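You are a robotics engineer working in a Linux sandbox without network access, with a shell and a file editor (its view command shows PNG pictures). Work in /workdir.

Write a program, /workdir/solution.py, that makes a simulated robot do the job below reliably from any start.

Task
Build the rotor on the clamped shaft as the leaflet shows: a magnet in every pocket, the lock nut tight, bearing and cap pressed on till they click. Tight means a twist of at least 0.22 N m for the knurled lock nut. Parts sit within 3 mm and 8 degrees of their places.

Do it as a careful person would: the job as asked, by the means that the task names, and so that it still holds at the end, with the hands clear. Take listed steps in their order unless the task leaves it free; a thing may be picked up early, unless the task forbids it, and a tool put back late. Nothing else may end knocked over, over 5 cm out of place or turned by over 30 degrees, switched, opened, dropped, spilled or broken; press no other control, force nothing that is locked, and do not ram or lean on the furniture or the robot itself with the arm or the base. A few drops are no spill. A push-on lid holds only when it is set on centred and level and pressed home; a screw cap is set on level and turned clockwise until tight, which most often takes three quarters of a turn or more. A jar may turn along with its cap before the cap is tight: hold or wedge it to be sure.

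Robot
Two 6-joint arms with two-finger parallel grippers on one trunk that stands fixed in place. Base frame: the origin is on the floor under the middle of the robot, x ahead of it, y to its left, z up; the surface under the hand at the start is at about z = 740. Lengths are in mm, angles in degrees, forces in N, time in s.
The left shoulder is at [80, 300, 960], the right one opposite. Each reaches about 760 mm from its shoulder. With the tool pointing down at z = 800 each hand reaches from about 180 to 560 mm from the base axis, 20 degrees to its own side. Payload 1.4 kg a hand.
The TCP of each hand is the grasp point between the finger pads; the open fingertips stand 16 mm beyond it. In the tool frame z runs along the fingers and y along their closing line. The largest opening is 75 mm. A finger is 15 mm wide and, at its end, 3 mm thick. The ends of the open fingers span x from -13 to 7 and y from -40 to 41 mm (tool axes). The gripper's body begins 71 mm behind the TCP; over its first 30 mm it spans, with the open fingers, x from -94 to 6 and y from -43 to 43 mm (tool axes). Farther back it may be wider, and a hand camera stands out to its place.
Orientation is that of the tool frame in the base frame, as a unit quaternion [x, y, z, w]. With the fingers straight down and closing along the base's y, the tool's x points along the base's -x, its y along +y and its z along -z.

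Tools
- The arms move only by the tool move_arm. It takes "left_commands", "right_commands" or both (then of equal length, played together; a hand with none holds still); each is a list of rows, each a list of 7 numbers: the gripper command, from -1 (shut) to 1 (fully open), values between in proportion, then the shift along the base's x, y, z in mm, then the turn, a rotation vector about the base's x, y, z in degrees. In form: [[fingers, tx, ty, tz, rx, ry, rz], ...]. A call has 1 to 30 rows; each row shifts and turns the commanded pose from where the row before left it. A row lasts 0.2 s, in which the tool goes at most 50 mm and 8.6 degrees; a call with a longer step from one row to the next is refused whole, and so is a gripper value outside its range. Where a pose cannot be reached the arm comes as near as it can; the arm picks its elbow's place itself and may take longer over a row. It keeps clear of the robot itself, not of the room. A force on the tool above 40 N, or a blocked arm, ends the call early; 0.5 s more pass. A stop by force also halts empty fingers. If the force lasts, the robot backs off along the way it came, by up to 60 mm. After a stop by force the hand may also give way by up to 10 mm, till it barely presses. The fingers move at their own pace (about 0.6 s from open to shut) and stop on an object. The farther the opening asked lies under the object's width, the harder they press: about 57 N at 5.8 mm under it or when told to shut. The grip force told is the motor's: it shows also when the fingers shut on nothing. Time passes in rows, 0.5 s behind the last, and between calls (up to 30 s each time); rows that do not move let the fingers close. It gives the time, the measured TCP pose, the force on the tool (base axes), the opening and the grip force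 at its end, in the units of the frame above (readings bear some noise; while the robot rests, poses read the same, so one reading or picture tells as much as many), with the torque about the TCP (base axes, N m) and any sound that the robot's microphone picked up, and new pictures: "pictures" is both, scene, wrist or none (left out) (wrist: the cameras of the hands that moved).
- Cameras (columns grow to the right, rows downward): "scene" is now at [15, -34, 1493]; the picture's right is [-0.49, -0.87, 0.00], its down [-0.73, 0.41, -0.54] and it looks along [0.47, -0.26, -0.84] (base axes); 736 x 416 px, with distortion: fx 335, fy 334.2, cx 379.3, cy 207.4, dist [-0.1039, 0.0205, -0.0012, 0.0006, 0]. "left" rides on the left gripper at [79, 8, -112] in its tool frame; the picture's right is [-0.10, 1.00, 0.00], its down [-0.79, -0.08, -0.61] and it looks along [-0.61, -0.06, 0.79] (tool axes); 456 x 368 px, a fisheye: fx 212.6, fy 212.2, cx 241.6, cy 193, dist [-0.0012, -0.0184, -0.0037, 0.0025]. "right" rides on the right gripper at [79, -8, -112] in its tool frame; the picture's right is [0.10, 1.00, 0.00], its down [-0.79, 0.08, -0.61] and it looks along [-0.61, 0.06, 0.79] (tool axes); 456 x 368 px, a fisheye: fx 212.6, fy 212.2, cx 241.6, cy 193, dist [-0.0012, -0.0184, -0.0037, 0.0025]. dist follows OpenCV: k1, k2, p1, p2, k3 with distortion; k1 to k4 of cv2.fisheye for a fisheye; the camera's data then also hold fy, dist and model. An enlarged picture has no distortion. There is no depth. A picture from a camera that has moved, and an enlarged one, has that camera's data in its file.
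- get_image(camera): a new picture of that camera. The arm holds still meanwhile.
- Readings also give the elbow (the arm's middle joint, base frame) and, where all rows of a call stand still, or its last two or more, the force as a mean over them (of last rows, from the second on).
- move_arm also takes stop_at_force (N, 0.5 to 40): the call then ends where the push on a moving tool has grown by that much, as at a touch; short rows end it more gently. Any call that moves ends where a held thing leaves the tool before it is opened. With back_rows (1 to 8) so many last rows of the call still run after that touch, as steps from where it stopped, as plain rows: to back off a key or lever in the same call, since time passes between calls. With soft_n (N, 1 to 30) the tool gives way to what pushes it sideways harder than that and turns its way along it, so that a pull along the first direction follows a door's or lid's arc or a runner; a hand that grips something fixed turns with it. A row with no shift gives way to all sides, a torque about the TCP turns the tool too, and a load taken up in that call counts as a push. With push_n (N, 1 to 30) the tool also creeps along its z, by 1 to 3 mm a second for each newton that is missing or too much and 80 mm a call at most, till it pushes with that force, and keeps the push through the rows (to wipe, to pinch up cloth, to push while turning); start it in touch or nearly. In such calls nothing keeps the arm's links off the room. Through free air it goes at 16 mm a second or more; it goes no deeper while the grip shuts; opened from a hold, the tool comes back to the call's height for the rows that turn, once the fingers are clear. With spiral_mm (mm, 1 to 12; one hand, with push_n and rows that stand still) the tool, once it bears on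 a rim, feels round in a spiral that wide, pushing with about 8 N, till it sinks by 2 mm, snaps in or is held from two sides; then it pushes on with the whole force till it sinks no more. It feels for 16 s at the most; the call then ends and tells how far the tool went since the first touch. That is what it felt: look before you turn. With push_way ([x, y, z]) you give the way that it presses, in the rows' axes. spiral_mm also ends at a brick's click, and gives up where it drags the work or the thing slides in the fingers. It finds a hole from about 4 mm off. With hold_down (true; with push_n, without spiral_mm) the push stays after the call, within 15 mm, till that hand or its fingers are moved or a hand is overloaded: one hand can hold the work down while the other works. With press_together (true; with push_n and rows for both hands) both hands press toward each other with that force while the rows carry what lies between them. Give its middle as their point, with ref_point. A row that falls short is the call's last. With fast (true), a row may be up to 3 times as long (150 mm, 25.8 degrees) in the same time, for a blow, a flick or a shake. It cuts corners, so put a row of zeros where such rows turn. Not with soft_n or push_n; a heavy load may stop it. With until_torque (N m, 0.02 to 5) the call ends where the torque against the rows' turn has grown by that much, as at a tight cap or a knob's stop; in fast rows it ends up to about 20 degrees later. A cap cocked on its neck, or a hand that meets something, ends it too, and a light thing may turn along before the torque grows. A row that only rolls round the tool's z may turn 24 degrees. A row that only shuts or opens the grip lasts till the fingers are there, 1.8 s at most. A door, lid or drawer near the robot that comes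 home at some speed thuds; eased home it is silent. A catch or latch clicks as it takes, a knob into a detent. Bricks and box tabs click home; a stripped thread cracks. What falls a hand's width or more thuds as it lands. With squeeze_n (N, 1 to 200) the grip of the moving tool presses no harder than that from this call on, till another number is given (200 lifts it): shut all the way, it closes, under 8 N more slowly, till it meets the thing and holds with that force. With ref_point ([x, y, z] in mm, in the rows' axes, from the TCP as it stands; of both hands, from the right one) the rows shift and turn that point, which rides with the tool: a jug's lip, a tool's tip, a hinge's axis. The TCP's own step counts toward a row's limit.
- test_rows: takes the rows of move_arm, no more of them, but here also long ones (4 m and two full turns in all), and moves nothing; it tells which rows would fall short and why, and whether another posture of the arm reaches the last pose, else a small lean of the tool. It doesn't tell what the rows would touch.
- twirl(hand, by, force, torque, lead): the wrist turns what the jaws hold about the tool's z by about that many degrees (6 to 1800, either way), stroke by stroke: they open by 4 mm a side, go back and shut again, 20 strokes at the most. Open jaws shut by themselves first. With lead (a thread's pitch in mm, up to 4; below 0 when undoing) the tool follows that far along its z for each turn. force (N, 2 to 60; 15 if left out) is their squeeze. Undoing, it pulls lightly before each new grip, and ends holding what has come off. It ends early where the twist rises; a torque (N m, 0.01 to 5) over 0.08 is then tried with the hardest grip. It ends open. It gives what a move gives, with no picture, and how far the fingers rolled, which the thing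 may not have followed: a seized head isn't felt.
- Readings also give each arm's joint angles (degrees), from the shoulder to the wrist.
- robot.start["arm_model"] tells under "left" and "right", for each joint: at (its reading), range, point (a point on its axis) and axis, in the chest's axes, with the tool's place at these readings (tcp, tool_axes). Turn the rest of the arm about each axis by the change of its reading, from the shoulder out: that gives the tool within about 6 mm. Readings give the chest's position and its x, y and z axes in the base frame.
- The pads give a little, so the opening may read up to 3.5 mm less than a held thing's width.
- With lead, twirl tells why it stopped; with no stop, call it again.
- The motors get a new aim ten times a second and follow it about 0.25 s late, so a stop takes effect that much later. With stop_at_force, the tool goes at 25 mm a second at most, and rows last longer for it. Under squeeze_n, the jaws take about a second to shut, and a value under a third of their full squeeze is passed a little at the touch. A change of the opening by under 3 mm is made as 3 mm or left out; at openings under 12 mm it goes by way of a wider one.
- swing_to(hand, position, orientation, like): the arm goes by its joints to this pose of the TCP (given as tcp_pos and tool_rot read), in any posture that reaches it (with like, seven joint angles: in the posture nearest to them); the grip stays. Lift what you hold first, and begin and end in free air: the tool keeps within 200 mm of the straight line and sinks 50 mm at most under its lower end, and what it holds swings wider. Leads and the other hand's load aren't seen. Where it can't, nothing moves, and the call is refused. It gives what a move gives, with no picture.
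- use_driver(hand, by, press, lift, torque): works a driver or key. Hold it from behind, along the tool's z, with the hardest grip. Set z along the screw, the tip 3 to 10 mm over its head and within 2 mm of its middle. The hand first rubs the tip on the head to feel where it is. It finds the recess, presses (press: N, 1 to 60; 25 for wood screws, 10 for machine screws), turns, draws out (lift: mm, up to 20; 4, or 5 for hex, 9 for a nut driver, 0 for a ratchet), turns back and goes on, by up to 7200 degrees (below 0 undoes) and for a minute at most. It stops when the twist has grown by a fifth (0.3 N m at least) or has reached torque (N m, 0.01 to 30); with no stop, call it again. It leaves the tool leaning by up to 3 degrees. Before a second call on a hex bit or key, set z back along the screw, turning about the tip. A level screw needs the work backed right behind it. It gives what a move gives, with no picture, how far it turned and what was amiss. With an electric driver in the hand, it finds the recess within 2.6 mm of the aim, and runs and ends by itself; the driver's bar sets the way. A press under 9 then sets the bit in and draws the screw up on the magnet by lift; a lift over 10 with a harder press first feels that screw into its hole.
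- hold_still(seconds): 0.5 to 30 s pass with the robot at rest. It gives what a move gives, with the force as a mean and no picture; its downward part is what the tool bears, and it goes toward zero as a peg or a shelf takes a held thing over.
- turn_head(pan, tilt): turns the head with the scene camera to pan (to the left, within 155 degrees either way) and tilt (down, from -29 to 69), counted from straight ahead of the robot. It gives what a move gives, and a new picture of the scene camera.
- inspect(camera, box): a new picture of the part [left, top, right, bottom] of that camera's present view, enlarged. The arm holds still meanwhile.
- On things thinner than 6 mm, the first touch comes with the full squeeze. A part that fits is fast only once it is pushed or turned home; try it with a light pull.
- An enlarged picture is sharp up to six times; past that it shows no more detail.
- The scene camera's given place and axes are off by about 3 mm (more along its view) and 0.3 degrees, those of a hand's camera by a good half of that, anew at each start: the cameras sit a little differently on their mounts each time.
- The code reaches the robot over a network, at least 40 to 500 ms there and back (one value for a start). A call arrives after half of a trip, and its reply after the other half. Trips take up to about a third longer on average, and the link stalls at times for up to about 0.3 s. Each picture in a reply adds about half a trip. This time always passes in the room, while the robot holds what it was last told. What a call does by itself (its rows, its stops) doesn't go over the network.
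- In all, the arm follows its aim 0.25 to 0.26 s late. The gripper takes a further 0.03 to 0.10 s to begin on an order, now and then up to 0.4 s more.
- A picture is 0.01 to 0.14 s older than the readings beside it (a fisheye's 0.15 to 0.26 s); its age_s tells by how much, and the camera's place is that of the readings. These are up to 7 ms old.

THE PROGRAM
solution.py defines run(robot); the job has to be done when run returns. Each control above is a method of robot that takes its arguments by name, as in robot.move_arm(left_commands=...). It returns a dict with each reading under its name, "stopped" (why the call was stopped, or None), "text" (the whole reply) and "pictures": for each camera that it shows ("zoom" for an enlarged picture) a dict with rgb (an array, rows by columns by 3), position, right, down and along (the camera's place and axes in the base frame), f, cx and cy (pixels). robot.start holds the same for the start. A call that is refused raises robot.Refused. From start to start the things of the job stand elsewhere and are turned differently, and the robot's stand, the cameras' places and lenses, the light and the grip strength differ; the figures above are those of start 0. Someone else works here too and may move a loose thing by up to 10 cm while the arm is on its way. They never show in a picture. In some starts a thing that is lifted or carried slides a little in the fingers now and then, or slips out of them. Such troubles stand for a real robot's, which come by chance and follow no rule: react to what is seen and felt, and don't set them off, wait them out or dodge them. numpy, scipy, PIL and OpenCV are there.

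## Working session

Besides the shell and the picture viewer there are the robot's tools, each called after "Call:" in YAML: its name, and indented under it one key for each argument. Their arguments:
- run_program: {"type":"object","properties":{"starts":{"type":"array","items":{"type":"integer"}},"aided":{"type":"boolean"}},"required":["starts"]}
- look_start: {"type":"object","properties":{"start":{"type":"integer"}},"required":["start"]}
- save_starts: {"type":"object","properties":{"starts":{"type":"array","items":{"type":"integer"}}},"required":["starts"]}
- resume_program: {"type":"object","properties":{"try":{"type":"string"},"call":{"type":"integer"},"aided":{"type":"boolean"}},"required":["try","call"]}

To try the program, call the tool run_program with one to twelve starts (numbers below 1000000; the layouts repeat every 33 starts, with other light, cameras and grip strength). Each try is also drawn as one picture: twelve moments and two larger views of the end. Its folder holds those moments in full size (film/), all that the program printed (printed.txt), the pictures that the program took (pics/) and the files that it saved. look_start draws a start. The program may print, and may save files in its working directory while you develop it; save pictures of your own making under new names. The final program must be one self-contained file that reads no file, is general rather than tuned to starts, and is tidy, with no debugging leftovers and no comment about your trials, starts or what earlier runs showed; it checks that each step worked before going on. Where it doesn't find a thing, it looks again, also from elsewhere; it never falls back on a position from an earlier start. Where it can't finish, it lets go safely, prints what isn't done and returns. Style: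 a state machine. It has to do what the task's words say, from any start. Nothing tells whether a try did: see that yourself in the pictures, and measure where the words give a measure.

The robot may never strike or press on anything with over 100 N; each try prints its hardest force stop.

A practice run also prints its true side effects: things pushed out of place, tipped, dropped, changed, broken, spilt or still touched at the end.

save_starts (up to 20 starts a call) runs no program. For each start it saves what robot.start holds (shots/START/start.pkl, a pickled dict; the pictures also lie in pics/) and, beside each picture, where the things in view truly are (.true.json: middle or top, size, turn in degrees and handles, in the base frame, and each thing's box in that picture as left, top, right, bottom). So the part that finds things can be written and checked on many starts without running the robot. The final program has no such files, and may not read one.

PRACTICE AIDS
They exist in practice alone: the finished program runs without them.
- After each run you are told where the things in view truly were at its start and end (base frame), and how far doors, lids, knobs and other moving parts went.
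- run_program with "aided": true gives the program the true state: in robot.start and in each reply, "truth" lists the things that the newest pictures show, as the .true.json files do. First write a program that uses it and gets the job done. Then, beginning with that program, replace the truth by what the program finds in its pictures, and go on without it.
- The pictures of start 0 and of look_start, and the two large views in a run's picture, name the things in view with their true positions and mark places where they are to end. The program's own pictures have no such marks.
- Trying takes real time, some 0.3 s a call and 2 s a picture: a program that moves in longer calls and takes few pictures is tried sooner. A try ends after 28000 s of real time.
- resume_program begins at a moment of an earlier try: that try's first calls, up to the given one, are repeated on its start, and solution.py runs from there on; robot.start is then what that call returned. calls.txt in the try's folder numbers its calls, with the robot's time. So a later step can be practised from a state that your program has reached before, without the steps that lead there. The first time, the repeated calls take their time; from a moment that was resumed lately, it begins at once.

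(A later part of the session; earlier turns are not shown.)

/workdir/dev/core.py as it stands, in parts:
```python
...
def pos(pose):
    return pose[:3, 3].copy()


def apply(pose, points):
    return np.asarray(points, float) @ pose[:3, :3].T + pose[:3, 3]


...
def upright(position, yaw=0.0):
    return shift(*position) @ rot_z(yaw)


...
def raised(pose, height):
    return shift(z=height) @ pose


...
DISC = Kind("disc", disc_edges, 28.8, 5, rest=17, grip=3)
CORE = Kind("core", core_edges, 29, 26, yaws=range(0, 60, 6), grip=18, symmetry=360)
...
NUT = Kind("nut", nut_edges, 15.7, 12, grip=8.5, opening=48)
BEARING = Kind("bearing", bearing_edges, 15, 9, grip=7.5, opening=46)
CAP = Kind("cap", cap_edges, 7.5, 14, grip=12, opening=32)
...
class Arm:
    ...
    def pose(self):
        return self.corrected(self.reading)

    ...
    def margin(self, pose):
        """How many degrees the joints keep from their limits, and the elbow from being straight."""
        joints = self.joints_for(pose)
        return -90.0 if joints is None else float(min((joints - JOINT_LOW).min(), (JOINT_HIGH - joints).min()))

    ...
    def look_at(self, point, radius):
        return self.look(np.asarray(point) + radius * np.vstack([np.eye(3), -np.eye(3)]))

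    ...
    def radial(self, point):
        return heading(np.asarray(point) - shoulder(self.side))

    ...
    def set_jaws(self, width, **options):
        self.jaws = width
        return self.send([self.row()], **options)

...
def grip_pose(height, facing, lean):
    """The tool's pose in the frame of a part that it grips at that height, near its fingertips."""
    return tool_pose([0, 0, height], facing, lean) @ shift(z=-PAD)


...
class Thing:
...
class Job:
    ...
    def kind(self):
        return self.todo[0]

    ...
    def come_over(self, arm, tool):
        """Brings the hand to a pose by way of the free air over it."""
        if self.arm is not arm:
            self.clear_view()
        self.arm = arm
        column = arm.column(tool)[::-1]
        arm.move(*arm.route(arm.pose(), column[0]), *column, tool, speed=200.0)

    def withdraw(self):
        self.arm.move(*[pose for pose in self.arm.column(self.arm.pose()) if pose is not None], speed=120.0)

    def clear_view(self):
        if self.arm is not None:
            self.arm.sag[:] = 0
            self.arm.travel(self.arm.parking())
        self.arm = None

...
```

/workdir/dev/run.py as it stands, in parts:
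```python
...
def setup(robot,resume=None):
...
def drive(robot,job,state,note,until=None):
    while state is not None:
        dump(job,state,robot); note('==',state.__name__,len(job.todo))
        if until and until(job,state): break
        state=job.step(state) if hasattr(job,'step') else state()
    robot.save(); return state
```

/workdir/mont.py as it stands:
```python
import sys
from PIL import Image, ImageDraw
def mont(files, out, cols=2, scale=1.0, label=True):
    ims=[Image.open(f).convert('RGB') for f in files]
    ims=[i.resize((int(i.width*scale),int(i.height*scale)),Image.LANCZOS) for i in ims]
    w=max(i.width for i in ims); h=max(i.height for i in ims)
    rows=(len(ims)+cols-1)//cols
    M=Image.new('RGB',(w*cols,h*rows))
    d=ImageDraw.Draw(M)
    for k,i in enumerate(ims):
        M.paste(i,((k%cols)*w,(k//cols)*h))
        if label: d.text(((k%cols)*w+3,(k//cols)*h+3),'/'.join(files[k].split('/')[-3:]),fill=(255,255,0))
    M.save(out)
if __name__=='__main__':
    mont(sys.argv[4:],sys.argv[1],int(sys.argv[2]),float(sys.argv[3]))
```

```bash
cd /workdir; cat src/p7_job.py dev/run.py
```

```text
# ------------------------------------------------------------------- the job

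ORDER = [DISC, CORE] + [MAGNET] * 6 + [CORE] + [MAGNET] * 6 + [DISC, NUT, BEARING, CAP]
FLANGE, SHOULDER, THREAD, SEAT, TIP = 44.0, 104.5, 121.5, 132.5, 141.5


class Setback(Exception):
    """A step went wrong; the hand is to be cleared and the bench looked over again."""


class Job:
    """A state machine: each state is a method that returns the next state, or None at the end."""

    def __init__(self, robot):
        self.robot = robot
        self.arms = [Arm(robot, 1), Arm(robot, -1)]
        self.head = Head(robot)
        self.todo = list(ORDER)
        self.bench = self.arm = self.thing = self.goal = self.grip = self.held = None
        self.pockets = []
        self.pocket = None
        self.setbacks = 0

    @property
    def kind(self):
        return self.todo[0]

    @property
    def plate(self):
        return self.bench.plate

    # ---- moving between places

    def come_over(self, arm, tool):
        """Brings the hand to a pose by way of the free air over it."""
        if self.arm is not arm:
            self.clear_view()
        self.arm = arm
        column = arm.column(tool)[::-1]
        arm.move(*arm.route(arm.pose(), column[0]), *column, tool, speed=200.0)

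    def withdraw(self):
        self.arm.move(*[pose for pose in self.arm.column(self.arm.pose()) if pose is not None], speed=120.0)

    def clear_view(self):
        if self.arm is not None:
            self.arm.sag[:] = 0
            self.arm.travel(self.arm.parking())
        self.arm = None

    def part_pose(self):
        """Where the held part is."""
        return self.arm.pose() @ self.held

    def tool_for(self, pose):
        return pose @ inv(self.held)

    # ---- states: finding things

    def start(self):
        for arm in self.arms:
            arm.swing(arm.parking())
        self.head.aim()
        self.head.survey()
        plate = self.head.find_plate()
        self.bench = Bench(self.head, plate.pose)
        self.take_stock()
        for arm in self.arms:
            self.arm = arm
            arm.calibrate(self.plate)
            self.clear_view()
        return self.choose

    def take_stock(self):
        things = []
        for kind in (CORE, DISC, BEARING, CAP, NUT):
            wanted, matches = self.todo.count(kind), []
            for score, pose in self.head.scan(kind, wanted + 3):
                taken = [self.plate] + [thing.pose for thing in things]
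                if min(np.hypot(*(pos(pose) - pos(other))[:2]) for other in taken) < 32 or len(matches) == wanted:
                    continue
                match = find_part(self.head.close_up(pos(pose), kind.radius + 25), kind, pose, 6, rise=0.5)
                note("stock", kind.name, score, match.share, match.pose)
                if match.share > 0.6:
                    matches.append(Thing(kind, match.pose))
            things += matches
        _, tray = self.head.find_tray()
        things += [Thing(MAGNET, tray @ shift(*slot)) for slot in TRAY_SLOTS]
        self.bench.fixtures += [[*apply(tray, slot)[:2], 38, TABLE + 16] for slot in TRAY_SLOTS]
        self.bench.things = things

    # ---- states: choosing and picking

    def goals(self):
        """The places for the next part, each with its pocket and its table of grip costs."""
        kind, bench = self.kind, self.bench
        if kind is MAGNET:
            return [(pocket, self.pocket_pose(pocket), self.pocket_costs(pocket)) for pocket in self.pockets[:1]]
        low = {NUT: 106.0, BEARING: 118.0, CAP: 128.0}.get(kind, max(bench.stack, 70.0))
        stations = [self.plate @ shift(z=low), self.plate @ shift(z=TIP + 16)]
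        costs = bench.grip_costs(self.arms, kind, stations, least=-np.inf)
        if kind is NUT:
            costs = np.max([np.roll(costs, turn, axis=2) for turn in range(9)], axis=0)
        return [(None, self.plate, costs)]

    def pocket_pose(self, pocket):
        return self.plate @ rot_z(60 * pocket) @ shift(POCKET_RADIUS, 0, self.bench.stack)

    def pocket_costs(self, pocket):
        pose = self.pocket_pose(pocket)
        stations = [pose @ shift(z=-10), pose @ tilted_entry(*ENTRY, 0), pose @ shift(z=20)]
        return self.bench.grip_costs(self.arms, MAGNET, stations, opening=18, least=-0.5)

    def choose(self):
        if not self.todo:
            return self.finish
        kind, bench = self.kind, self.bench
        starts = [(thing, bench.grip_costs(self.arms, kind, [thing.pose, raised(thing.pose, HOVER)], thing))
                  for thing in bench.things if thing.kind is kind]
        self.pocket, place, ends = self.goals()[0]
        plans = [(*best_move(kind, costs, ends), thing, place, None) for thing, costs in starts]
        if min(plan[0] for plan in plans) > 6:
            for spot in bench.free_spots(self.arms, 2):
                there = bench.grip_costs(self.arms, kind, [spot, raised(spot, HOVER)], any_facing=True)
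                for yaw in range(0, min(kind.symmetry, 360), 10):
                    turned = graspable(kind, np.roll(there, -yaw // 10, axis=2))
                    onward = best_move(kind, turned, ends)[0] + 5
                    for thing, costs in starts:
                        cost, *move = best_move(kind, costs, turned)
                        plans.append((cost + onward, *move, thing, spot @ rot_z(yaw), spot))
        cost, arm, lean, facing, final, self.thing, place, self.spot = min(plans, key=lambda plan: plan[0])
        note("plan", kind.name, cost, self.arms[arm].name, lean, facing, final, self.thing.pose, self.pocket, self.spot)
        if not np.isfinite(cost):
            raise Setback("no way to reach the " + kind.name)
        self.hand, self.grip = self.arms[arm], grip_pose(kind.grip, facing, lean)
        self.goal = place @ rot_z(final - facing)
        return self.pick

    def pick(self):
        arm, thing, kind = self.hand, self.thing, self.kind
        if arm.jaws != kind.opening:
            arm.set_jaws(kind.opening)
        arm.sag[:] = 0
        self.come_over(arm, raised(thing.pose @ self.grip, HOVER))
        for height, reach in ((14, 18), (0, 6)):
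            shot = arm.look_at(apply(thing.pose, [0, 0, kind.height / 2]), kind.radius + reach)
            match = find_part(shot, kind, thing.pose, reach)
            note("see", kind.name, match.share, match.pose, shot=shot, kind=kind, match=match)
            if match.share < 0.55:
                raise Setback("the %s is not where it was" % kind.name)
            thing.pose = match.pose
            arm.descend(thing.pose @ self.grip, (26, 14) if height else (6, 0))
        self.held = inv(arm.pose()) @ thing.pose
        arm.set_jaws(0)
        note("grip", arm.width, inv(arm.pose()) @ thing.pose @ self.grip)
        if abs(arm.width + 1 - 2 * kind.radius) > 3:
            raise Setback("the grip on the %s missed" % kind.name)
        self.bench.things.remove(thing)
        arm.move(raised(thing.pose @ self.grip, 30), speed=40.0)
        self.withdraw()
        self.measure_held()
        if self.spot is not None:
            return self.put_down
        return {MAGNET: self.insert_magnet, NUT: self.start_nut, BEARING: self.press_on,
                CAP: self.press_on}.get(kind, self.slide_on)

    def measure_held(self):
        arm, kind = self.arm, self.kind
        shot = arm.look_at(apply(self.part_pose(), [0, 0, kind.height / 2]), kind.radius + 13)
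        guess = shot.tool @ self.held
        edges = held_edges(kind, shot.eye(guess))
        _, pose = search(shot, edges, guess, 6 * shot.scale(pos(guess)), 2.5)[0]
        match = refit(shot, kind, pose, [3, 3, 3, 2, 4, 2], guess, edges)
        note("held", match.share, inv(guess) @ match.pose, shot=shot, edges=edges, match=match)
        if match.share < 0.5:
            raise Setback("the %s is not in the hand" % kind.name)
        self.held = inv(shot.tool) @ match.pose

    def let_go(self, opening):
        arm = self.arm
        arm.sag[:] = 0
        arm.move(arm.pose())
        arm.set_jaws(opening)
        self.held = None

    def put_down(self):
        """Stands the part on the bench, for the other hand or for another grip."""
        arm, kind = self.arm, self.kind
        tool = self.tool_for(self.goal)
        self.come_over(arm, raised(tool, HOVER))
        arm.descend(tool, (24, 12, 5))
        arm.move(raised(tool, -5), speed=15.0)
        pose = self.part_pose()
        note("down", pose)
        self.let_go(kind.opening)
        arm.move(raised(arm.pose(), 30), speed=40.0)
        self.withdraw()
        self.bench.things.append(Thing(kind, upright([*pose[:2, 3], TABLE], yaw_of(pose))))
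        return self.choose

    # ---- states: building

    def height(self):
        """The height of the held part's underside over the bench."""
        return self.part_pose()[2, 3] - self.plate[2, 3]

    def sight_plate(self):
        """The plate's pose as the working arm sees it from where it is."""
        shot = self.arm.look_at(apply(self.plate, [0, 0, 10]), 85)
        edges = plate_edges(None)
        _, pose = search(shot, edges, self.plate, 6 * shot.scale(pos(self.plate)), 1.5)[0]
        match = fit(shot, edges, pose, [3, 3, 2, 0.3, 0.3, 1], (5, 4, 3, 2, 2), self.plate)
        note("plate", match.share, inv(self.plate) @ match.pose, shot=shot, edges=edges, match=match)
        return upright(pos(match.pose), yaw_of(match.pose)) if match.share > 0.35 else self.plate

    def slide_on(self):
        """Lowers a disc or a core over the shaft."""
        arm, kind = self.arm, self.kind
        turn, seat = inv(self.plate) @ self.goal, max(self.bench.stack, FLANGE)
        self.come_over(arm, self.tool_for(raised(self.goal, TIP + 26)))
        arm.descend(self.tool_for(self.goal), (TIP + 18, TIP + 12))
        base = self.sight_plate()
        tool = self.tool_for(base @ turn)
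        arm.descend(tool, (TIP + 6, 130, 118, 110))
        note("over", inv(base @ turn) @ self.part_pose())
        arm.move(raised(tool, 92), speed=20.0)
        note("entered", inv(base @ turn) @ self.part_pose())
        if self.height() > 103.5:
            raise Setback("stuck")
        lowest = TIP - 74 / -tool[2, 2] - kind.grip
        arm.move(raised(tool, lowest - 3 if lowest > seat + 3 else seat - 8), speed=25.0)
        note("low", inv(base @ turn) @ self.part_pose())
        self.let_go(kind.opening)
        self.withdraw()
        self.bench.stack = seat + kind.height
        self.pockets = list(range(6)) if kind is CORE else []
        self.todo.pop(0)
        return self.choose

    def sight_core(self):
        """The top core's pose as the working arm sees it from where it is."""
        guess = self.plate @ shift(z=self.bench.stack - CORE.height)
        shot = self.arm.look_at(apply(guess, [0, 0, CORE.height]), 36)
        edges = core_edges(None)
        _, pose = search(shot, edges, guess, 6 * shot.scale(pos(guess)), 2.0)[0]
        match = fit(shot, edges, pose, [3, 3, 1.5, 0.5, 0.5, 2], (8, 5, 3, 2, 2), guess)
        note("core", match.share, inv(guess) @ match.pose, shot=shot, edges=edges, match=match)
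        return match

    def insert_magnet(self):
        """Tips a corner of the magnet into the pocket, pushes it into the pocket's corner and rights it."""
        arm = self.arm
        turn = inv(self.pocket_pose(self.pocket)) @ self.goal
        self.come_over(arm, self.tool_for(raised(self.goal, 26)))
        arm.descend(self.tool_for(self.goal), (18,))
        pocket = self.sight_core().pose @ rot_z(60 * self.pocket) @ shift(POCKET_RADIUS, 0, CORE.height)

        def tool(*entry):
            return self.tool_for(pocket @ tilted_entry(*entry) @ turn)

        arm.descend(tool(*ENTRY, 0), (12, 7, 3))
        note("over", inv(pocket @ tilted_entry(*ENTRY, 0) @ turn) @ self.part_pose())
        arm.move(tool(*ENTRY, -6), tool(7, 13, -7), speed=15.0)
        arm.move(tool(7, 13, -8, 0.5), tool(6, 12, -10, 0), tool(2.5, 9, -16, 0), speed=15.0)
        note("in", inv(pocket @ turn) @ self.part_pose())
        if apply(inv(pocket), pos(self.part_pose()))[2] > -6:
            raise Setback("magnet stuck")
        self.let_go(27)
        arm.move(raised(arm.pose(), 25), speed=40.0)
        self.sight_core()
        self.withdraw()
        self.pockets.remove(self.pocket)
        self.todo.pop(0)
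        return self.choose

    def start_nut(self):
        return None

    def press_on(self):
        return None

    def finish(self):
        self.clear_view()


ENTRY = (0.0, 6.5)


def tilted_entry(x, y, z, tilt=1.0):
    """A magnet in its pocket's frame, tipped away from the shaft and sideways, its lowest corner at x, y, z."""
    return shift(x, y, z) @ rot_y(12 * tilt) @ rot_x(-6.5 * tilt) @ shift(-2.5, -9)


def held_edges(kind, eye):
    if kind is MAGNET:
        edges = box_outline([2.5, 9, 13], eye)
        return edges[(edges[:, 2] < 13) | (np.abs(edges[:, 4]) > 0.9)]
    return kind.edges(eye)


def note(*items, **things):
    pass


import sys,os,io,traceback,time; sys.path.insert(0,'/workdir/dev')
import core
from dbg import *
class Rec2(Rec):
    def __init__(s,robot,n=0): super().__init__(robot); s.n0=n
    def n(s): return s.n0+len(s.log)
def dump(job,state,robot):
    class P(pickle.Pickler):
        def persistent_id(s,o):
            if o is robot: return ('robot',)
            if isinstance(o,Kind): return ('kind',[k for k,v in vars(core).items() if v is o][0])
            if isinstance(o,Shot) or isinstance(o,np.ndarray) and o.size>1e5:
                key=BIG.get(id(o))
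                if key is None:
                    key=BIG[id(o)]=(os.path.abspath('big%d.npz'%len(BIG)),o)
                    if isinstance(o,Shot): np.savez_compressed(key[0],rgb=o.rgb,k=[o.f,o.cx,o.cy],pose=o.pose)
                    else: np.savez_compressed(key[0],a=o)
                return ('big',key[0])
    os.makedirs('st',exist_ok=True)
    P(open('st/%d.pkl'%robot.n(),'wb')).dump((job,state.__name__))
BIG={}
def undump(path,robot):
    memo={}
    class U(pickle.Unpickler):
        def persistent_load(s,p):
            if p[0]=='robot': return robot
            if p[0]=='kind': return getattr(core,p[1])
            if p[1] not in memo:
                z=np.load(p[1]); memo[p[1]]=z['a'] if 'a' in z else Shot(dict(rgb=z['rgb'],f=z['k'][0],cx=z['k'][1],cy=z['k'][2]),z['pose'])
            return memo[p[1]]
    job,name=U(open(path,'rb')).load(); return job,getattr(job,name)
def fmt(x):
    if isinstance(x,np.ndarray) and x.shape==(4,4): return pp(x)
    if isinstance(x,(float,np.floating)): return '%.2f'%x
    return str(x)
def setup(robot,resume=None):
    n=int(resume.split('/')[-1]) if resume else 0
    robot=Rec2(robot,n); LOG=open('notes.txt','w'); os.makedirs('sh',exist_ok=True)
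    def note(*items,shot=None,edges=None,match=None,kind=None):
        LOG.write('%d '%robot.n()+' '.join(map(fmt,items))+'\n'); LOG.flush()
        if shot is not None:
            name='sh/%04d_%s'%(robot.n(),items[0]); im=shot.rgb
            if match is not None:
                if edges is None: edges=kind.edges(shot.eye(match.pose))
                im=draw(shot,edges,match.pose,match.hits if match.hits is not None and len(match.hits)==len(edges) else None)
            cv2.imwrite(name+'.jpg',im[...,::-1],[1,90])
            pickle.dump((cv2.imencode('.png',shot.rgb)[1],shot.f,shot.cx,shot.cy,shot.pose,getattr(shot,'tool',None),None if match is None else match.pose,[fmt(i) for i in items]),open(name+'.pk','wb'))
    core.note=note
    if resume: job,state=undump('/workdir/runs/%s/st/%s.pkl'%tuple(resume.split('/')),robot)
    else: job=core.Job(robot); state=job.start
    return robot,job,state,note
def loadshot(path):
    png,f,cx,cy,pose,tool,P,items=pickle.load(open(path,'rb')); s=Shot(dict(rgb=cv2.imdecode(png,1),f=f,cx=cx,cy=cy),pose); s.tool=tool; return s,P,items
def drive(robot,job,state,note,until=None):
    while state is not None:
        dump(job,state,robot); note('==',state.__name__,len(job.todo))
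        if until and until(job,state): break
        state=job.step(state) if hasattr(job,'step') else state()
    robot.save(); return state
```

```bash
cd /workdir; cat dev/dbg.py; cat runs/020_start14/notes.txt | cut -c1-170 | tail -60; ls runs/020_start14 runs/020_start14/st
```

```text
from core import *
np.set_printoptions(precision=2,suppress=True,linewidth=200)
def draw(shot,edges,pose,hits=None,scale=1):
    im=cv2.resize(shot.rgb,None,fx=scale,fy=scale,interpolation=cv2.INTER_CUBIC).copy()
    at=shot.pixels(apply(pose,edges[:,:3]))
    for k,(x,y) in enumerate((at+0.5)*scale-0.5):
        cv2.circle(im,(int(round(x*8)),int(round(y*8))),7,(0,255,0) if hits is None or hits[k] else (255,0,0),-1,cv2.LINE_AA,3)
    return im
def sheet(ims,cols,out,labels=None):
    h=max(i.shape[0] for i in ims); w=max(i.shape[1] for i in ims); rows=(len(ims)+cols-1)//cols
    M=np.zeros((rows*h,cols*w,3),np.uint8)
    for k,i in enumerate(ims):
        M[k//cols*h:k//cols*h+i.shape[0],k%cols*w:k%cols*w+i.shape[1]]=i
        if labels: cv2.putText(M,str(labels[k]),(k%cols*w+3,k//cols*h+14),0,0.45,(255,255,0),1,cv2.LINE_AA)
    cv2.imwrite(out,M[...,::-1])
import pickle,copy
class Rec:
    """logs calls; call numbers match calls.txt"""
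    def __init__(s,robot): s._r=robot; s.start=robot.start; s.Refused=robot.Refused; s.log=[]
    def __getattr__(s,n):
        f=getattr(s._r,n)
        def g(**kw):
            r=f(**kw); s.log.append((n,kw,{k:v for k,v in r.items() if k not in('pictures',)})); return r
        return g
    def save(s): pickle.dump(s.log,open('log.pkl','wb'))
def extra(r): return {k:v for k,v in r.items() if "joints allow" not in k and not k.startswith(("left_","right_",'chest','head','text','pictures','truth')) and k!='t' and v is not None}
def show(a,tag='',frame=None):
    P=a.pose() if frame is None else inv(frame)@a.pose()
    dq=inverse(a.side,a.reading)-inverse(a.side,a.command)
    print(tag,'t%.0f'%a.reply['t'],pos(P).round(1),'d',step_between(a.command,a.reading)[:3].round(1),'F',a.force.round(0),'w',a.width,extra(a.reply) or '')
def pp(P): 
    return '[%.1f %.1f %.1f y%.1f t%.1f,%.1f]'%(*pos(P),yaw_of(P),np.degrees(P[0,2]),np.degrees(P[1,2]))
def keep(shot,name): pickle.dump((dict(rgb=shot.rgb,f=shot.f,cx=shot.cx,cy=shot.cy),shot.pose,getattr(shot,'tool',None)),open(name+'.shot','wb'))
def load(path):
    p,pose,tool=pickle.load(open(path,'rb')); s=Shot(p,pose); s.tool=tool; return s
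def savearms(arms,name,**kw): pickle.dump(([{k:v for k,v in a.__dict__.items() if k!='robot'} for a in arms],kw),open(name,'wb'))
def loadarms(robot,name):
    D,kw=pickle.load(open(name,'rb')); out=[]
    for d in D:
        a=Arm.__new__(Arm); a.__dict__.update(d); a.robot=robot; a.sag=d.get('sag',np.zeros(6)); out.append(a)
    return out,kw
SAFE=935
def at(point,facing,lean,depth=10): return tool_pose(point,facing,lean)@shift(z=-depth)
def over(T,z=SAFE): return raised(T,z-T[2,3])
def settle(a,T,tol=0.7,n=4,point=(0,0,10)):
    for i in range(n):
        e=apply(T,point)-apply(a.pose(),point)
        if np.linalg.norm(e)<tol: break
        dq=a.joints_for(T)-inverse(a.side,a.reading)
        a.drive([forward(a.side,inverse(a.side,a.command)+dq)])
    return apply(T,point)-apply(a.pose(),point)
def locate(a,k,G,reach=15,sigma=(5,5,1.5,1,1,5),name=None):
    s=a.look_at(apply(G,[0,0,k.height/2]),k.radius+reach)
    sc,P=candidates(s,k,[G@rot_z(y) for y in (k.yaws if len(k.yaws)==1 else (-6,0,6))],reach,2.5)[0]; E=k.edges(s.eye(P))
    m=fit(s,E,P,sigma,(10,7,5,3,2))
    if name: keep(s,name); cv2.imwrite(name+'.png',draw(s,E,m.pose,m.hits)[...,::-1])
    return m,s
def snap(a,name,point=None,r=45):
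    s=a.look_at(apply(a.pose(),[0,0,12]) if point is None else point,r); keep(s,name); cv2.imwrite(name+'.png',s.rgb[...,::-1]); return s
def hsnap(H,name,point,r=70):
    s=H.close_up(point,r); keep(s,name); cv2.imwrite(name+'.png',s.rgb[...,::-1]); return s
def mark(s,P):
    red=[s.sample(apply(P@rot_z(60*k),[[x,0,26] for x in (11,13,15)]))[:,RED].mean() for k in range(6)]
    return P@rot_z(60*int(np.argmax(red)))
def locate_core(a,G,name=None):
    s=a.look_at(apply(G,[0,0,20]),45)
    sc,P=candidates(s,CORE,[G@rot_z(y) for y in range(0,60,5)],15,2.5)[0]; E=core_edges(None)
    m=fit(s,E,P,(5,5,4,4,4,5),(10,7,5,3,2)); m.pose=mark(s,m.pose)
    if name: keep(s,name); cv2.imwrite(name+'.png',draw(s,E,m.pose,m.hits)[...,::-1])
    return m,s
def plot(series,w=290,h=290,title=''):
    im=np.full((h,w,3),255,np.uint8); X=np.concatenate([s[0] for s in series]); Y=np.concatenate([s[1] for s in series])
    lo,hi=np.array([X.min(),Y.min()]),np.array([X.max(),Y.max()]); d=hi-lo+1e-9; lo-=.05*d; hi+=.05*d
    f=lambda x,y:(int((x-lo[0])/(hi[0]-lo[0])*w),int(h-(y-lo[1])/(hi[1]-lo[1])*h))
    cv2.line(im,f(lo[0],0),f(hi[0],0),(200,200,200)); cv2.line(im,f(0,lo[1]),f(0,hi[1]),(200,200,200))
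    for x,y,c in series:
        for p in zip(x,y): cv2.circle(im,f(*p),2,c,-1)
    cv2.putText(im,'%s x%.2f..%.2f y%.2f..%.2f'%(title,X.min(),X.max(),Y.min(),Y.max()),(2,12),0,.4,(0,0,0),1,cv2.LINE_AA); cv2.rectangle(im,(0,0),(w-1,h-1),(0,0,0)); return im

def home(a): a.sag=np.zeros(6); a.travel(tool_pose([130,560*a.side,960],75*a.side))
def pick(a,k,G,f,lean,z,opening=75):
    T=at(pos(G)+UP*z,f,lean)
    a.travel(over(T)); 
    if a.jaws!=opening: a.set_jaws(opening)
    a.steer(raised(T,40),150)
    if k is CORE: m,s=locate_core(a,G,'p_'+k.name)
    else: m,s=locate(a,k,G,sigma=(5,5,1.5,.5,.5,1e-3 if len(k.yaws)==1 else 5),name='p_'+k.name)
    T=at(pos(m.pose)+UP*z,f if k is not MAGNET else yaw_of(m.pose),lean); a.descend(T,(20,8,0)); T=a.pose()
    a.set_jaws(0); w=a.width
    a.move(raised(T,30),speed=40); a.sag=np.zeros(6); a.move(over(T))
    held=inv(T)@m.pose; s=a.look_at(apply(a.pose()@held,[0,0,k.height/2]),k.radius+14)
    P=s.tool@held; P=candidates(s,k,[P],6,2.5)[0][1]; E=k.edges(s.eye(P)) if k is not MAGNET else box_outline([2.5,9,13],s.eye(P))
    m2=fit(s,E,P,(3,3,2,3,3,1e-3 if len(k.yaws)==1 else 3),(14,10,7,5,3,2)); keep(s,'h_'+k.name); cv2.imwrite('h_'+k.name+'.png',draw(s,E,m2.pose,m2.hits)[...,::-1])
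    print(k.name,pp(m.pose),'%.2f'%m.share,'w',w,a.width,'held',pp(inv(s.tool@held)@m2.pose),'%.2f'%m2.share); return inv(s.tool)@m2.pose
def held_magnet(a,held,name=None):
    s=a.look_at(apply(a.pose()@held,[0,0,13]),22); P=s.tool@held; E=box_outline([2.5,9,13],s.eye(P))
    E=E[(E[:,2]<13)|(E[:,2]>25.9)&(abs(E[:,4])>.9)]
    P=search(s,E,P,45,2.5)[0][1]
    m=fit(s,E,P,(3,3,3,2,4,2),(10,7,5,3,2),prior=s.tool@held)
    if name: keep(s,name); cv2.imwrite(name+'.png',draw(s,E,m.pose,m.hits)[...,::-1])
    return inv(s.tool)@m.pose,m
def core_on_shaft(a,G,name=None):
    s=a.look_at(apply(G,[0,0,26]),36); E=core_edges(None)
    P=search(s,E,G,6*s.scale(pos(G)),2.0)[0][1]
    m=fit(s,E,P,(3,3,1.5,.5,.5,2),(8,5,3,2,2),prior=G)
    if name: keep(s,name); cv2.imwrite(name+'.png',draw(s,E,m.pose,m.hits)[...,::-1])
    return m
22 stock cap 0.51 0.29 [782.3 -6.3 740.0 y-0.0 t-0.0,-0.0]
23 stock cap 0.47 0.24 [500.2 -29.8 740.0 y0.0 t0.0,-0.0]
24 stock nut 0.64 0.70 [465.1 -125.7 740.0 y0.0 t-0.0,0.0]
51 == choose 19
51 plan disc 0.00 right 10 100 190 [473.2 -268.5 756.9 y0.0 t0.1,-0.4] None None
51 == pick 19
55 see disc 0.76 [469.0 -268.6 754.0 y0.0 t-0.2,0.4]
58 see disc 0.85 [468.4 -268.7 754.9 y0.0 t-0.2,0.4]
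61 grip 56.30 [-0.4 0.0 -0.5 y-0.1 t-0.1,-0.1]
64 held 0.83 [-0.0 1.2 0.7 y-0.0 t-0.2,-0.1]
64 == slide_on 19
68 plate 0.95 [-0.9 -1.1 0.4 y0.0 t0.1,0.0]
72 over [-0.1 0.8 113.6 y0.1 t0.1,-0.5]
73 entered [0.8 -0.7 91.7 y-0.0 t-0.0,0.3]
74 low [-0.4 -1.5 64.2 y0.1 t-0.0,0.2]
77 == choose 18
77 plan core 0.22 right 15 190 190 [313.0 -69.9 739.9 y121.2 t0.1,-0.1] None None
77 == pick 18
79 see core 1.00 [309.6 -71.3 740.5 y121.3 t0.1,0.1]
82 see core 0.97 [309.6 -71.9 741.0 y121.2 t0.1,0.1]
85 grip 57.30 [0.0 -0.3 0.1 y0.1 t0.2,0.1]
88 held 0.98 [0.7 -0.5 0.3 y-0.0 t-0.1,0.2]
88 == slide_on 18
92 plate 0.96 [-1.7 0.1 1.6 y-0.1 t0.1,0.0]
96 over [0.2 -0.9 113.1 y0.1 t0.3,0.3]
97 entered [1.5 0.3 92.9 y0.0 t-0.2,0.0]
98 low [2.3 1.2 47.8 y0.0 t-0.4,-0.1]
101 == choose 17
101 plan magnet 5.04 left 15 0 180 [377.4 114.0 746.0 y20.0 t0.0,0.0] 0 None
101 == pick 17
105 see magnet 0.97 [379.8 114.7 744.2 y19.9 t0.1,-0.1]
108 see magnet 1.00 [380.4 115.7 743.5 y20.0 t0.1,-0.1]
111 grip 16.60 [0.7 0.1 -0.9 y-0.0 t0.2,0.2]
114 held 1.00 [0.5 -0.2 2.1 y-0.2 t-3.5,0.1]
114 == insert_magnet 17
117 core 0.73 [0.5 0.9 0.3 y0.2 t0.1,-0.1]
120 over [2.3 0.4 6.1 y-0.0 t-0.5,0.0]
122 in [0.9 0.4 -11.2 y0.7 t-1.0,-0.6]
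126 core 0.69 [-0.3 -0.5 0.6 y1.0 t0.1,-0.1]
127 == choose 16
127 plan magnet 5.42 right 20 0 180 [361.7 157.2 746.0 y20.0 t0.0,0.0] 1 None
127 == pick 16
132 see magnet 0.97 [364.3 159.6 746.7 y19.5 t0.1,-0.2]
135 see magnet 0.97 [364.4 160.0 748.1 y19.1 t0.1,-0.2]
138 grip 16.60 [0.2 -0.7 -1.2 y0.0 t0.0,-0.1]
141 held 0.97 [-0.2 0.6 1.7 y0.2 t-4.6,-0.2]
141 == insert_magnet 16
144 core 0.73 [0.9 0.8 -0.4 y0.7 t-0.0,0.1]
147 over [1.3 -0.1 5.3 y-0.0 t-0.2,0.2]
149 in [0.8 1.7 -12.0 y0.4 t-0.9,-0.6]
153 core 0.68 [2.2 -0.9 -0.2 y1.8 t0.1,0.2]
154 == choose 15
154 plan magnet 10.83 left 35 0 0 [345.9 200.4 746.0 y20.0 t0.0,0.0] 2 None
154 == pick 15
159 see magnet 0.97 [347.2 201.6 743.8 y19.6 t0.1,-0.2]
162 see magnet 0.81 [347.1 202.2 741.6 y19.6 t0.1,-0.2]
165 grip 16.60 [0.1 0.0 0.3 y-0.0 t0.0,0.2]
168 held 1.00 [-0.3 0.4 2.8 y0.1 t-6.6,0.1]
168 == insert_magnet 15
171 core 0.86 [0.0 0.9 0.1 y1.6 t0.0,-0.3]
runs/020_start14:
big0.npz
big1.npz
big2.npz
big3.npz
big4.npz
big5.npz
big6.npz
big7.npz
calls.txt
film
film.png
notes.txt
pics
printed.txt
sh
solution.py
st

runs/020_start14/st:
0.pkl
101.pkl
114.pkl
127.pkl
141.pkl
154.pkl
168.pkl
51.pkl
64.pkl
77.pkl
88.pkl
```

View /workdir/start0/pics/000_scene.png

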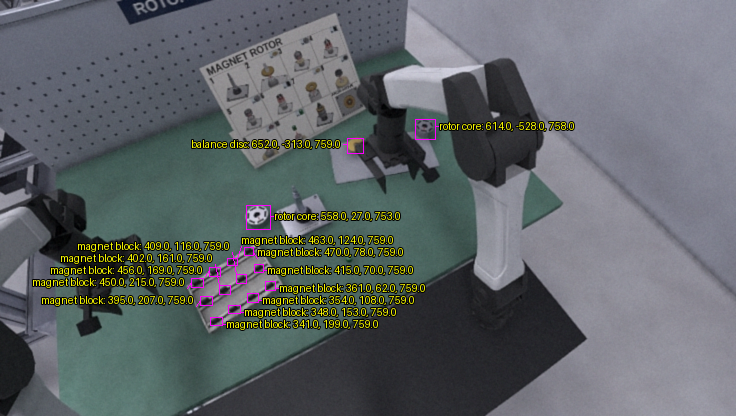

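```bash
cd /workdir; head -24 runs/020_start14/notes.txt | cut -c1-140; ls runs/020_start14/sh | head -50; ls runs/020_start14/pics | head -40; grep -h -A12 '"encoder cap' shots/14/pics/*.true.json | head -40; ls runs
```

```text
0 == start 19
16 stock core 0.84 1.00 [313.0 -69.9 739.9 y121.2 t0.1,-0.1]
17 stock core 0.79 0.86 [534.8 -15.1 740.0 y-90.0 t0.0,-0.1]
18 stock disc 0.65 0.89 [473.2 -268.5 756.9 y0.0 t0.1,-0.4]
19 stock disc 0.64 0.85 [451.0 -360.8 756.8 y0.0 t0.4,-0.5]
20 stock bearing 0.70 0.91 [391.7 -121.7 740.1 y0.0 t-0.1,0.0]
21 stock cap 0.84 0.47 [591.9 -196.0 740.0 y-0.1 t4.1,2.0]
22 stock cap 0.51 0.29 [782.3 -6.3 740.0 y-0.0 t-0.0,-0.0]
23 stock cap 0.47 0.24 [500.2 -29.8 740.0 y0.0 t0.0,-0.0]
24 stock nut 0.64 0.70 [465.1 -125.7 740.0 y0.0 t-0.0,0.0]
51 == choose 19
51 plan disc 0.00 right 10 100 190 [473.2 -268.5 756.9 y0.0 t0.1,-0.4] None None
51 == pick 19
55 see disc 0.76 [469.0 -268.6 754.0 y0.0 t-0.2,0.4]
58 see disc 0.85 [468.4 -268.7 754.9 y0.0 t-0.2,0.4]
61 grip 56.30 [-0.4 0.0 -0.5 y-0.1 t-0.1,-0.1]
64 held 0.83 [-0.0 1.2 0.7 y-0.0 t-0.2,-0.1]
64 == slide_on 19
68 plate 0.95 [-0.9 -1.1 0.4 y0.0 t0.1,0.0]
72 over [-0.1 0.8 113.6 y0.1 t0.1,-0.5]
73 entered [0.8 -0.7 91.7 y-0.0 t-0.0,0.3]
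74 low [-0.4 -1.5 64.2 y0.1 t-0.0,0.2]
77 == choose 18
77 plan core 0.22 right 15 190 190 [313.0 -69.9 739.9 y121.2 t0.1,-0.1] None None
0055_see.jpg
0055_see.pk
0058_see.jpg
0058_see.pk
0064_held.jpg
0064_held.pk
0068_plate.jpg
0068_plate.pk
0079_see.jpg
0079_see.pk
0082_see.jpg
0082_see.pk
0088_held.jpg
0088_held.pk
0092_plate.jpg
0092_plate.pk
0105_see.jpg
0105_see.pk
0108_see.jpg
0108_see.pk
0114_held.jpg
0114_held.pk
0117_core.jpg
0117_core.pk
0126_core.jpg
0126_core.pk
0132_see.jpg
0132_see.pk
0135_see.jpg
0135_see.pk
0141_held.jpg
0141_held.pk
0144_core.jpg
0144_core.pk
0153_core.jpg
0153_core.pk
0159_see.jpg
0159_see.pk
0162_see.jpg
0162_see.pk
0168_held.jpg
0168_held.pk
0171_core.jpg
0171_core.pk
000_left.json
000_left.png
000_right.json
000_right.png
000_scene.json
000_scene.png
003_scene.json
003_scene.png
004_zoom.json
004_zoom.png
005_zoom.json
005_zoom.png
006_zoom.json
006_zoom.png
007_zoom.json
007_zoom.png
008_zoom.json
008_zoom.png
009_zoom.json
009_zoom.png
010_zoom.json
010_zoom.png
011_zoom.json
011_zoom.png
012_zoom.json
012_zoom.png
013_zoom.json
013_zoom.png
015_zoom.json
015_zoom.png
016_zoom.json
016_zoom.png
017_zoom.json
017_zoom.png
019_zoom.json
019_zoom.png
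020_zoom.json
020_zoom.png
021_zoom.json
021_zoom.png
001_start0
003_start14
004_start14
005_start14
006_start14
006_start47
007_start14
008_start0
008_start1
008_start2
008_start3
008_start4
008_start5
008_start6
008_start7
008_start8
008_start9
009_start10
009_start14
010_start14
011_start14
012_start14
013_start14
014_start14
015_start14
016_start14
017_start14
018_start14
019_start14
020_start14
```

```bash
cd /workdir; cat > solution.py <<'E'
import sys; sys.path.insert(0,'/workdir/dev')
from run import *
def run(robot):
    robot,job,state,note=setup(robot,'020_start14/154')
    job.todo=[CORE,DISC,NUT,BEARING,CAP]
    job.bench.things.append(Thing(CAP,upright([591.9,-196,740])))
    try:
        job.clear_view(); a=job.arms[1]; job.arm=a
        a.set_jaws(75)
        for t in job.bench.things:
            if t.kind in (CAP,NUT,BEARING,DISC):
                for k,(turn,lean) in enumerate([(0,25),(-40,10)]):
                    T=raised(t.pose@grip_pose(t.kind.grip,a.radial(pos(t.pose))+turn,lean),40)
                    if a.margin(T)<1: continue
                    job.come_over(a,T); s=a.look_at(apply(t.pose,[0,0,t.kind.height/2]),t.kind.radius+10)
                    note('dim_'+t.kind.name,t.pose,shot=s)
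                    job.withdraw()
        drive(robot,job,state,note,lambda j,s:j.kind is NUT)
    except Exception: print(traceback.format_exc()[-700:])
E
```

```text
(no output)
```

Call:
resume_program:
  try: "020_start14"
  call: 154

```text
start 14: the program ran to its end; ended at 331 s after 28 calls; force stops 0; side effects: none; picture: runs/021_start14/film.png
truly, at the start (base frame, mm): balance disc middle [474.0, -272.0, 759.0], turned -103.0 degrees; rotor core middle [535.0, -18.0, 753.0], turned 0.0 degrees; magnet block middle [333.0, 241.0, 759.0], turned -70.0 degrees; magnet block middle [349.0, 198.0, 759.0], turned -70.0 degrees; magnet block middle [365.0, 155.0, 759.0], turned -70.0 degrees; magnet block middle [380.0, 112.0, 759.0], turned -70.0 degrees; magnet block middle [385.0, 260.0, 759.0], turned -70.0 degrees; magnet block middle [401.0, 217.0, 759.0], turned -70.0 degrees; balance disc middle [452.0, -364.0, 759.0], turned -103.0 degrees; rotor core middle [313.0, -73.0, 753.0], turned -149.0 degrees; magnet block middle [416.0, 174.0, 759.0], turned -70.0 degrees; magnet block middle [432.0, 130.0, 759.0], turned -70.0 degrees; magnet block middle [437.0, 279.0, 759.0], turned -70.0 degrees; magnet block middle [452.0, 236.0, 759.0], turned -70.0 degrees; magnet block middle [468.0, 193.0, 759.0], turned -70.0 degrees; magnet block middle [484.0, 149.0, 759.0], turned -70.0 degrees
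truly, at the end (base frame, mm): balance disc middle [455.0, -30.0, 787.0], turned 168.0 degrees; rotor core middle [535.0, -18.0, 753.0], turned 0.0 degrees; magnet block middle [333.0, 241.0, 759.0], turned -70.0 degrees; magnet block middle [348.0, 198.0, 759.0], turned -70.0 degrees; magnet block middle [444.0, -50.0, 802.0], turned -27.0 degrees; magnet block middle [433.0, -31.0, 802.0], turned -88.0 degrees; magnet block middle [384.0, 260.0, 759.0], turned -70.0 degrees; magnet block middle [400.0, 217.0, 759.0], turned -70.0 degrees; balance disc middle [452.0, -364.0, 759.0], turned -103.0 degrees; rotor core middle [455.0, -30.0, 802.0], turned -88.0 degrees; magnet block middle [416.0, 174.0, 759.0], turned -70.0 degrees; magnet block middle [431.0, 130.0, 759.0], turned -70.0 degrees; magnet block middle [436.0, 279.0, 759.0], turned -70.0 degrees; magnet block middle [452.0, 235.0, 759.0], turned -70.0 degrees; magnet block middle [467.0, 192.0, 759.0], turned -70.0 degrees; magnet block middle [483.0, 149.0, 759.0], turned -70.0 degrees
Traceback (most recent call last):
  File "solution.py", line 18, in run
    drive(robot,job,state,note,lambda j,s:j.kind is NUT)
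    ~~~~~^^^^^^^^^^^^^^^^^^^^^^^^^^^^^^^^^^^^^^^^^^^^^^^
  File "/workdir/dev/run.py", line 58, in drive
    state=job.step(state) if hasattr(job,'step') else state()
                                                      ~~~~~^^
  File "/workdir/dev/core.py", line 1046, in pick
    raise Setback("the %s is not where it was" % kind.name)
core.Setback: the core is not where it was
```

```bash
cd /workdir; cat runs/021_start14/notes.txt | cut -c1-150; python3 mont.py /tmp/m.png 4 0.8 runs/021_start14/sh/*.jpg
```

```text
159 dim_disc [451.0 -360.8 756.8 y0.0 t0.4,-0.5]
162 dim_disc [451.0 -360.8 756.8 y0.0 t0.4,-0.5]
165 dim_bearing [391.7 -121.7 740.1 y0.0 t-0.1,0.0]
168 dim_bearing [391.7 -121.7 740.1 y0.0 t-0.1,0.0]
171 dim_nut [465.1 -125.7 740.0 y0.0 t-0.0,0.0]
174 dim_nut [465.1 -125.7 740.0 y0.0 t-0.0,0.0]
177 dim_cap [591.9 -196.0 740.0 y0.0 t0.0,0.0]
178 == pick 5
182 see core 0.25 [333.9 214.9 746.3 y40.0 t3.4,1.1]
```

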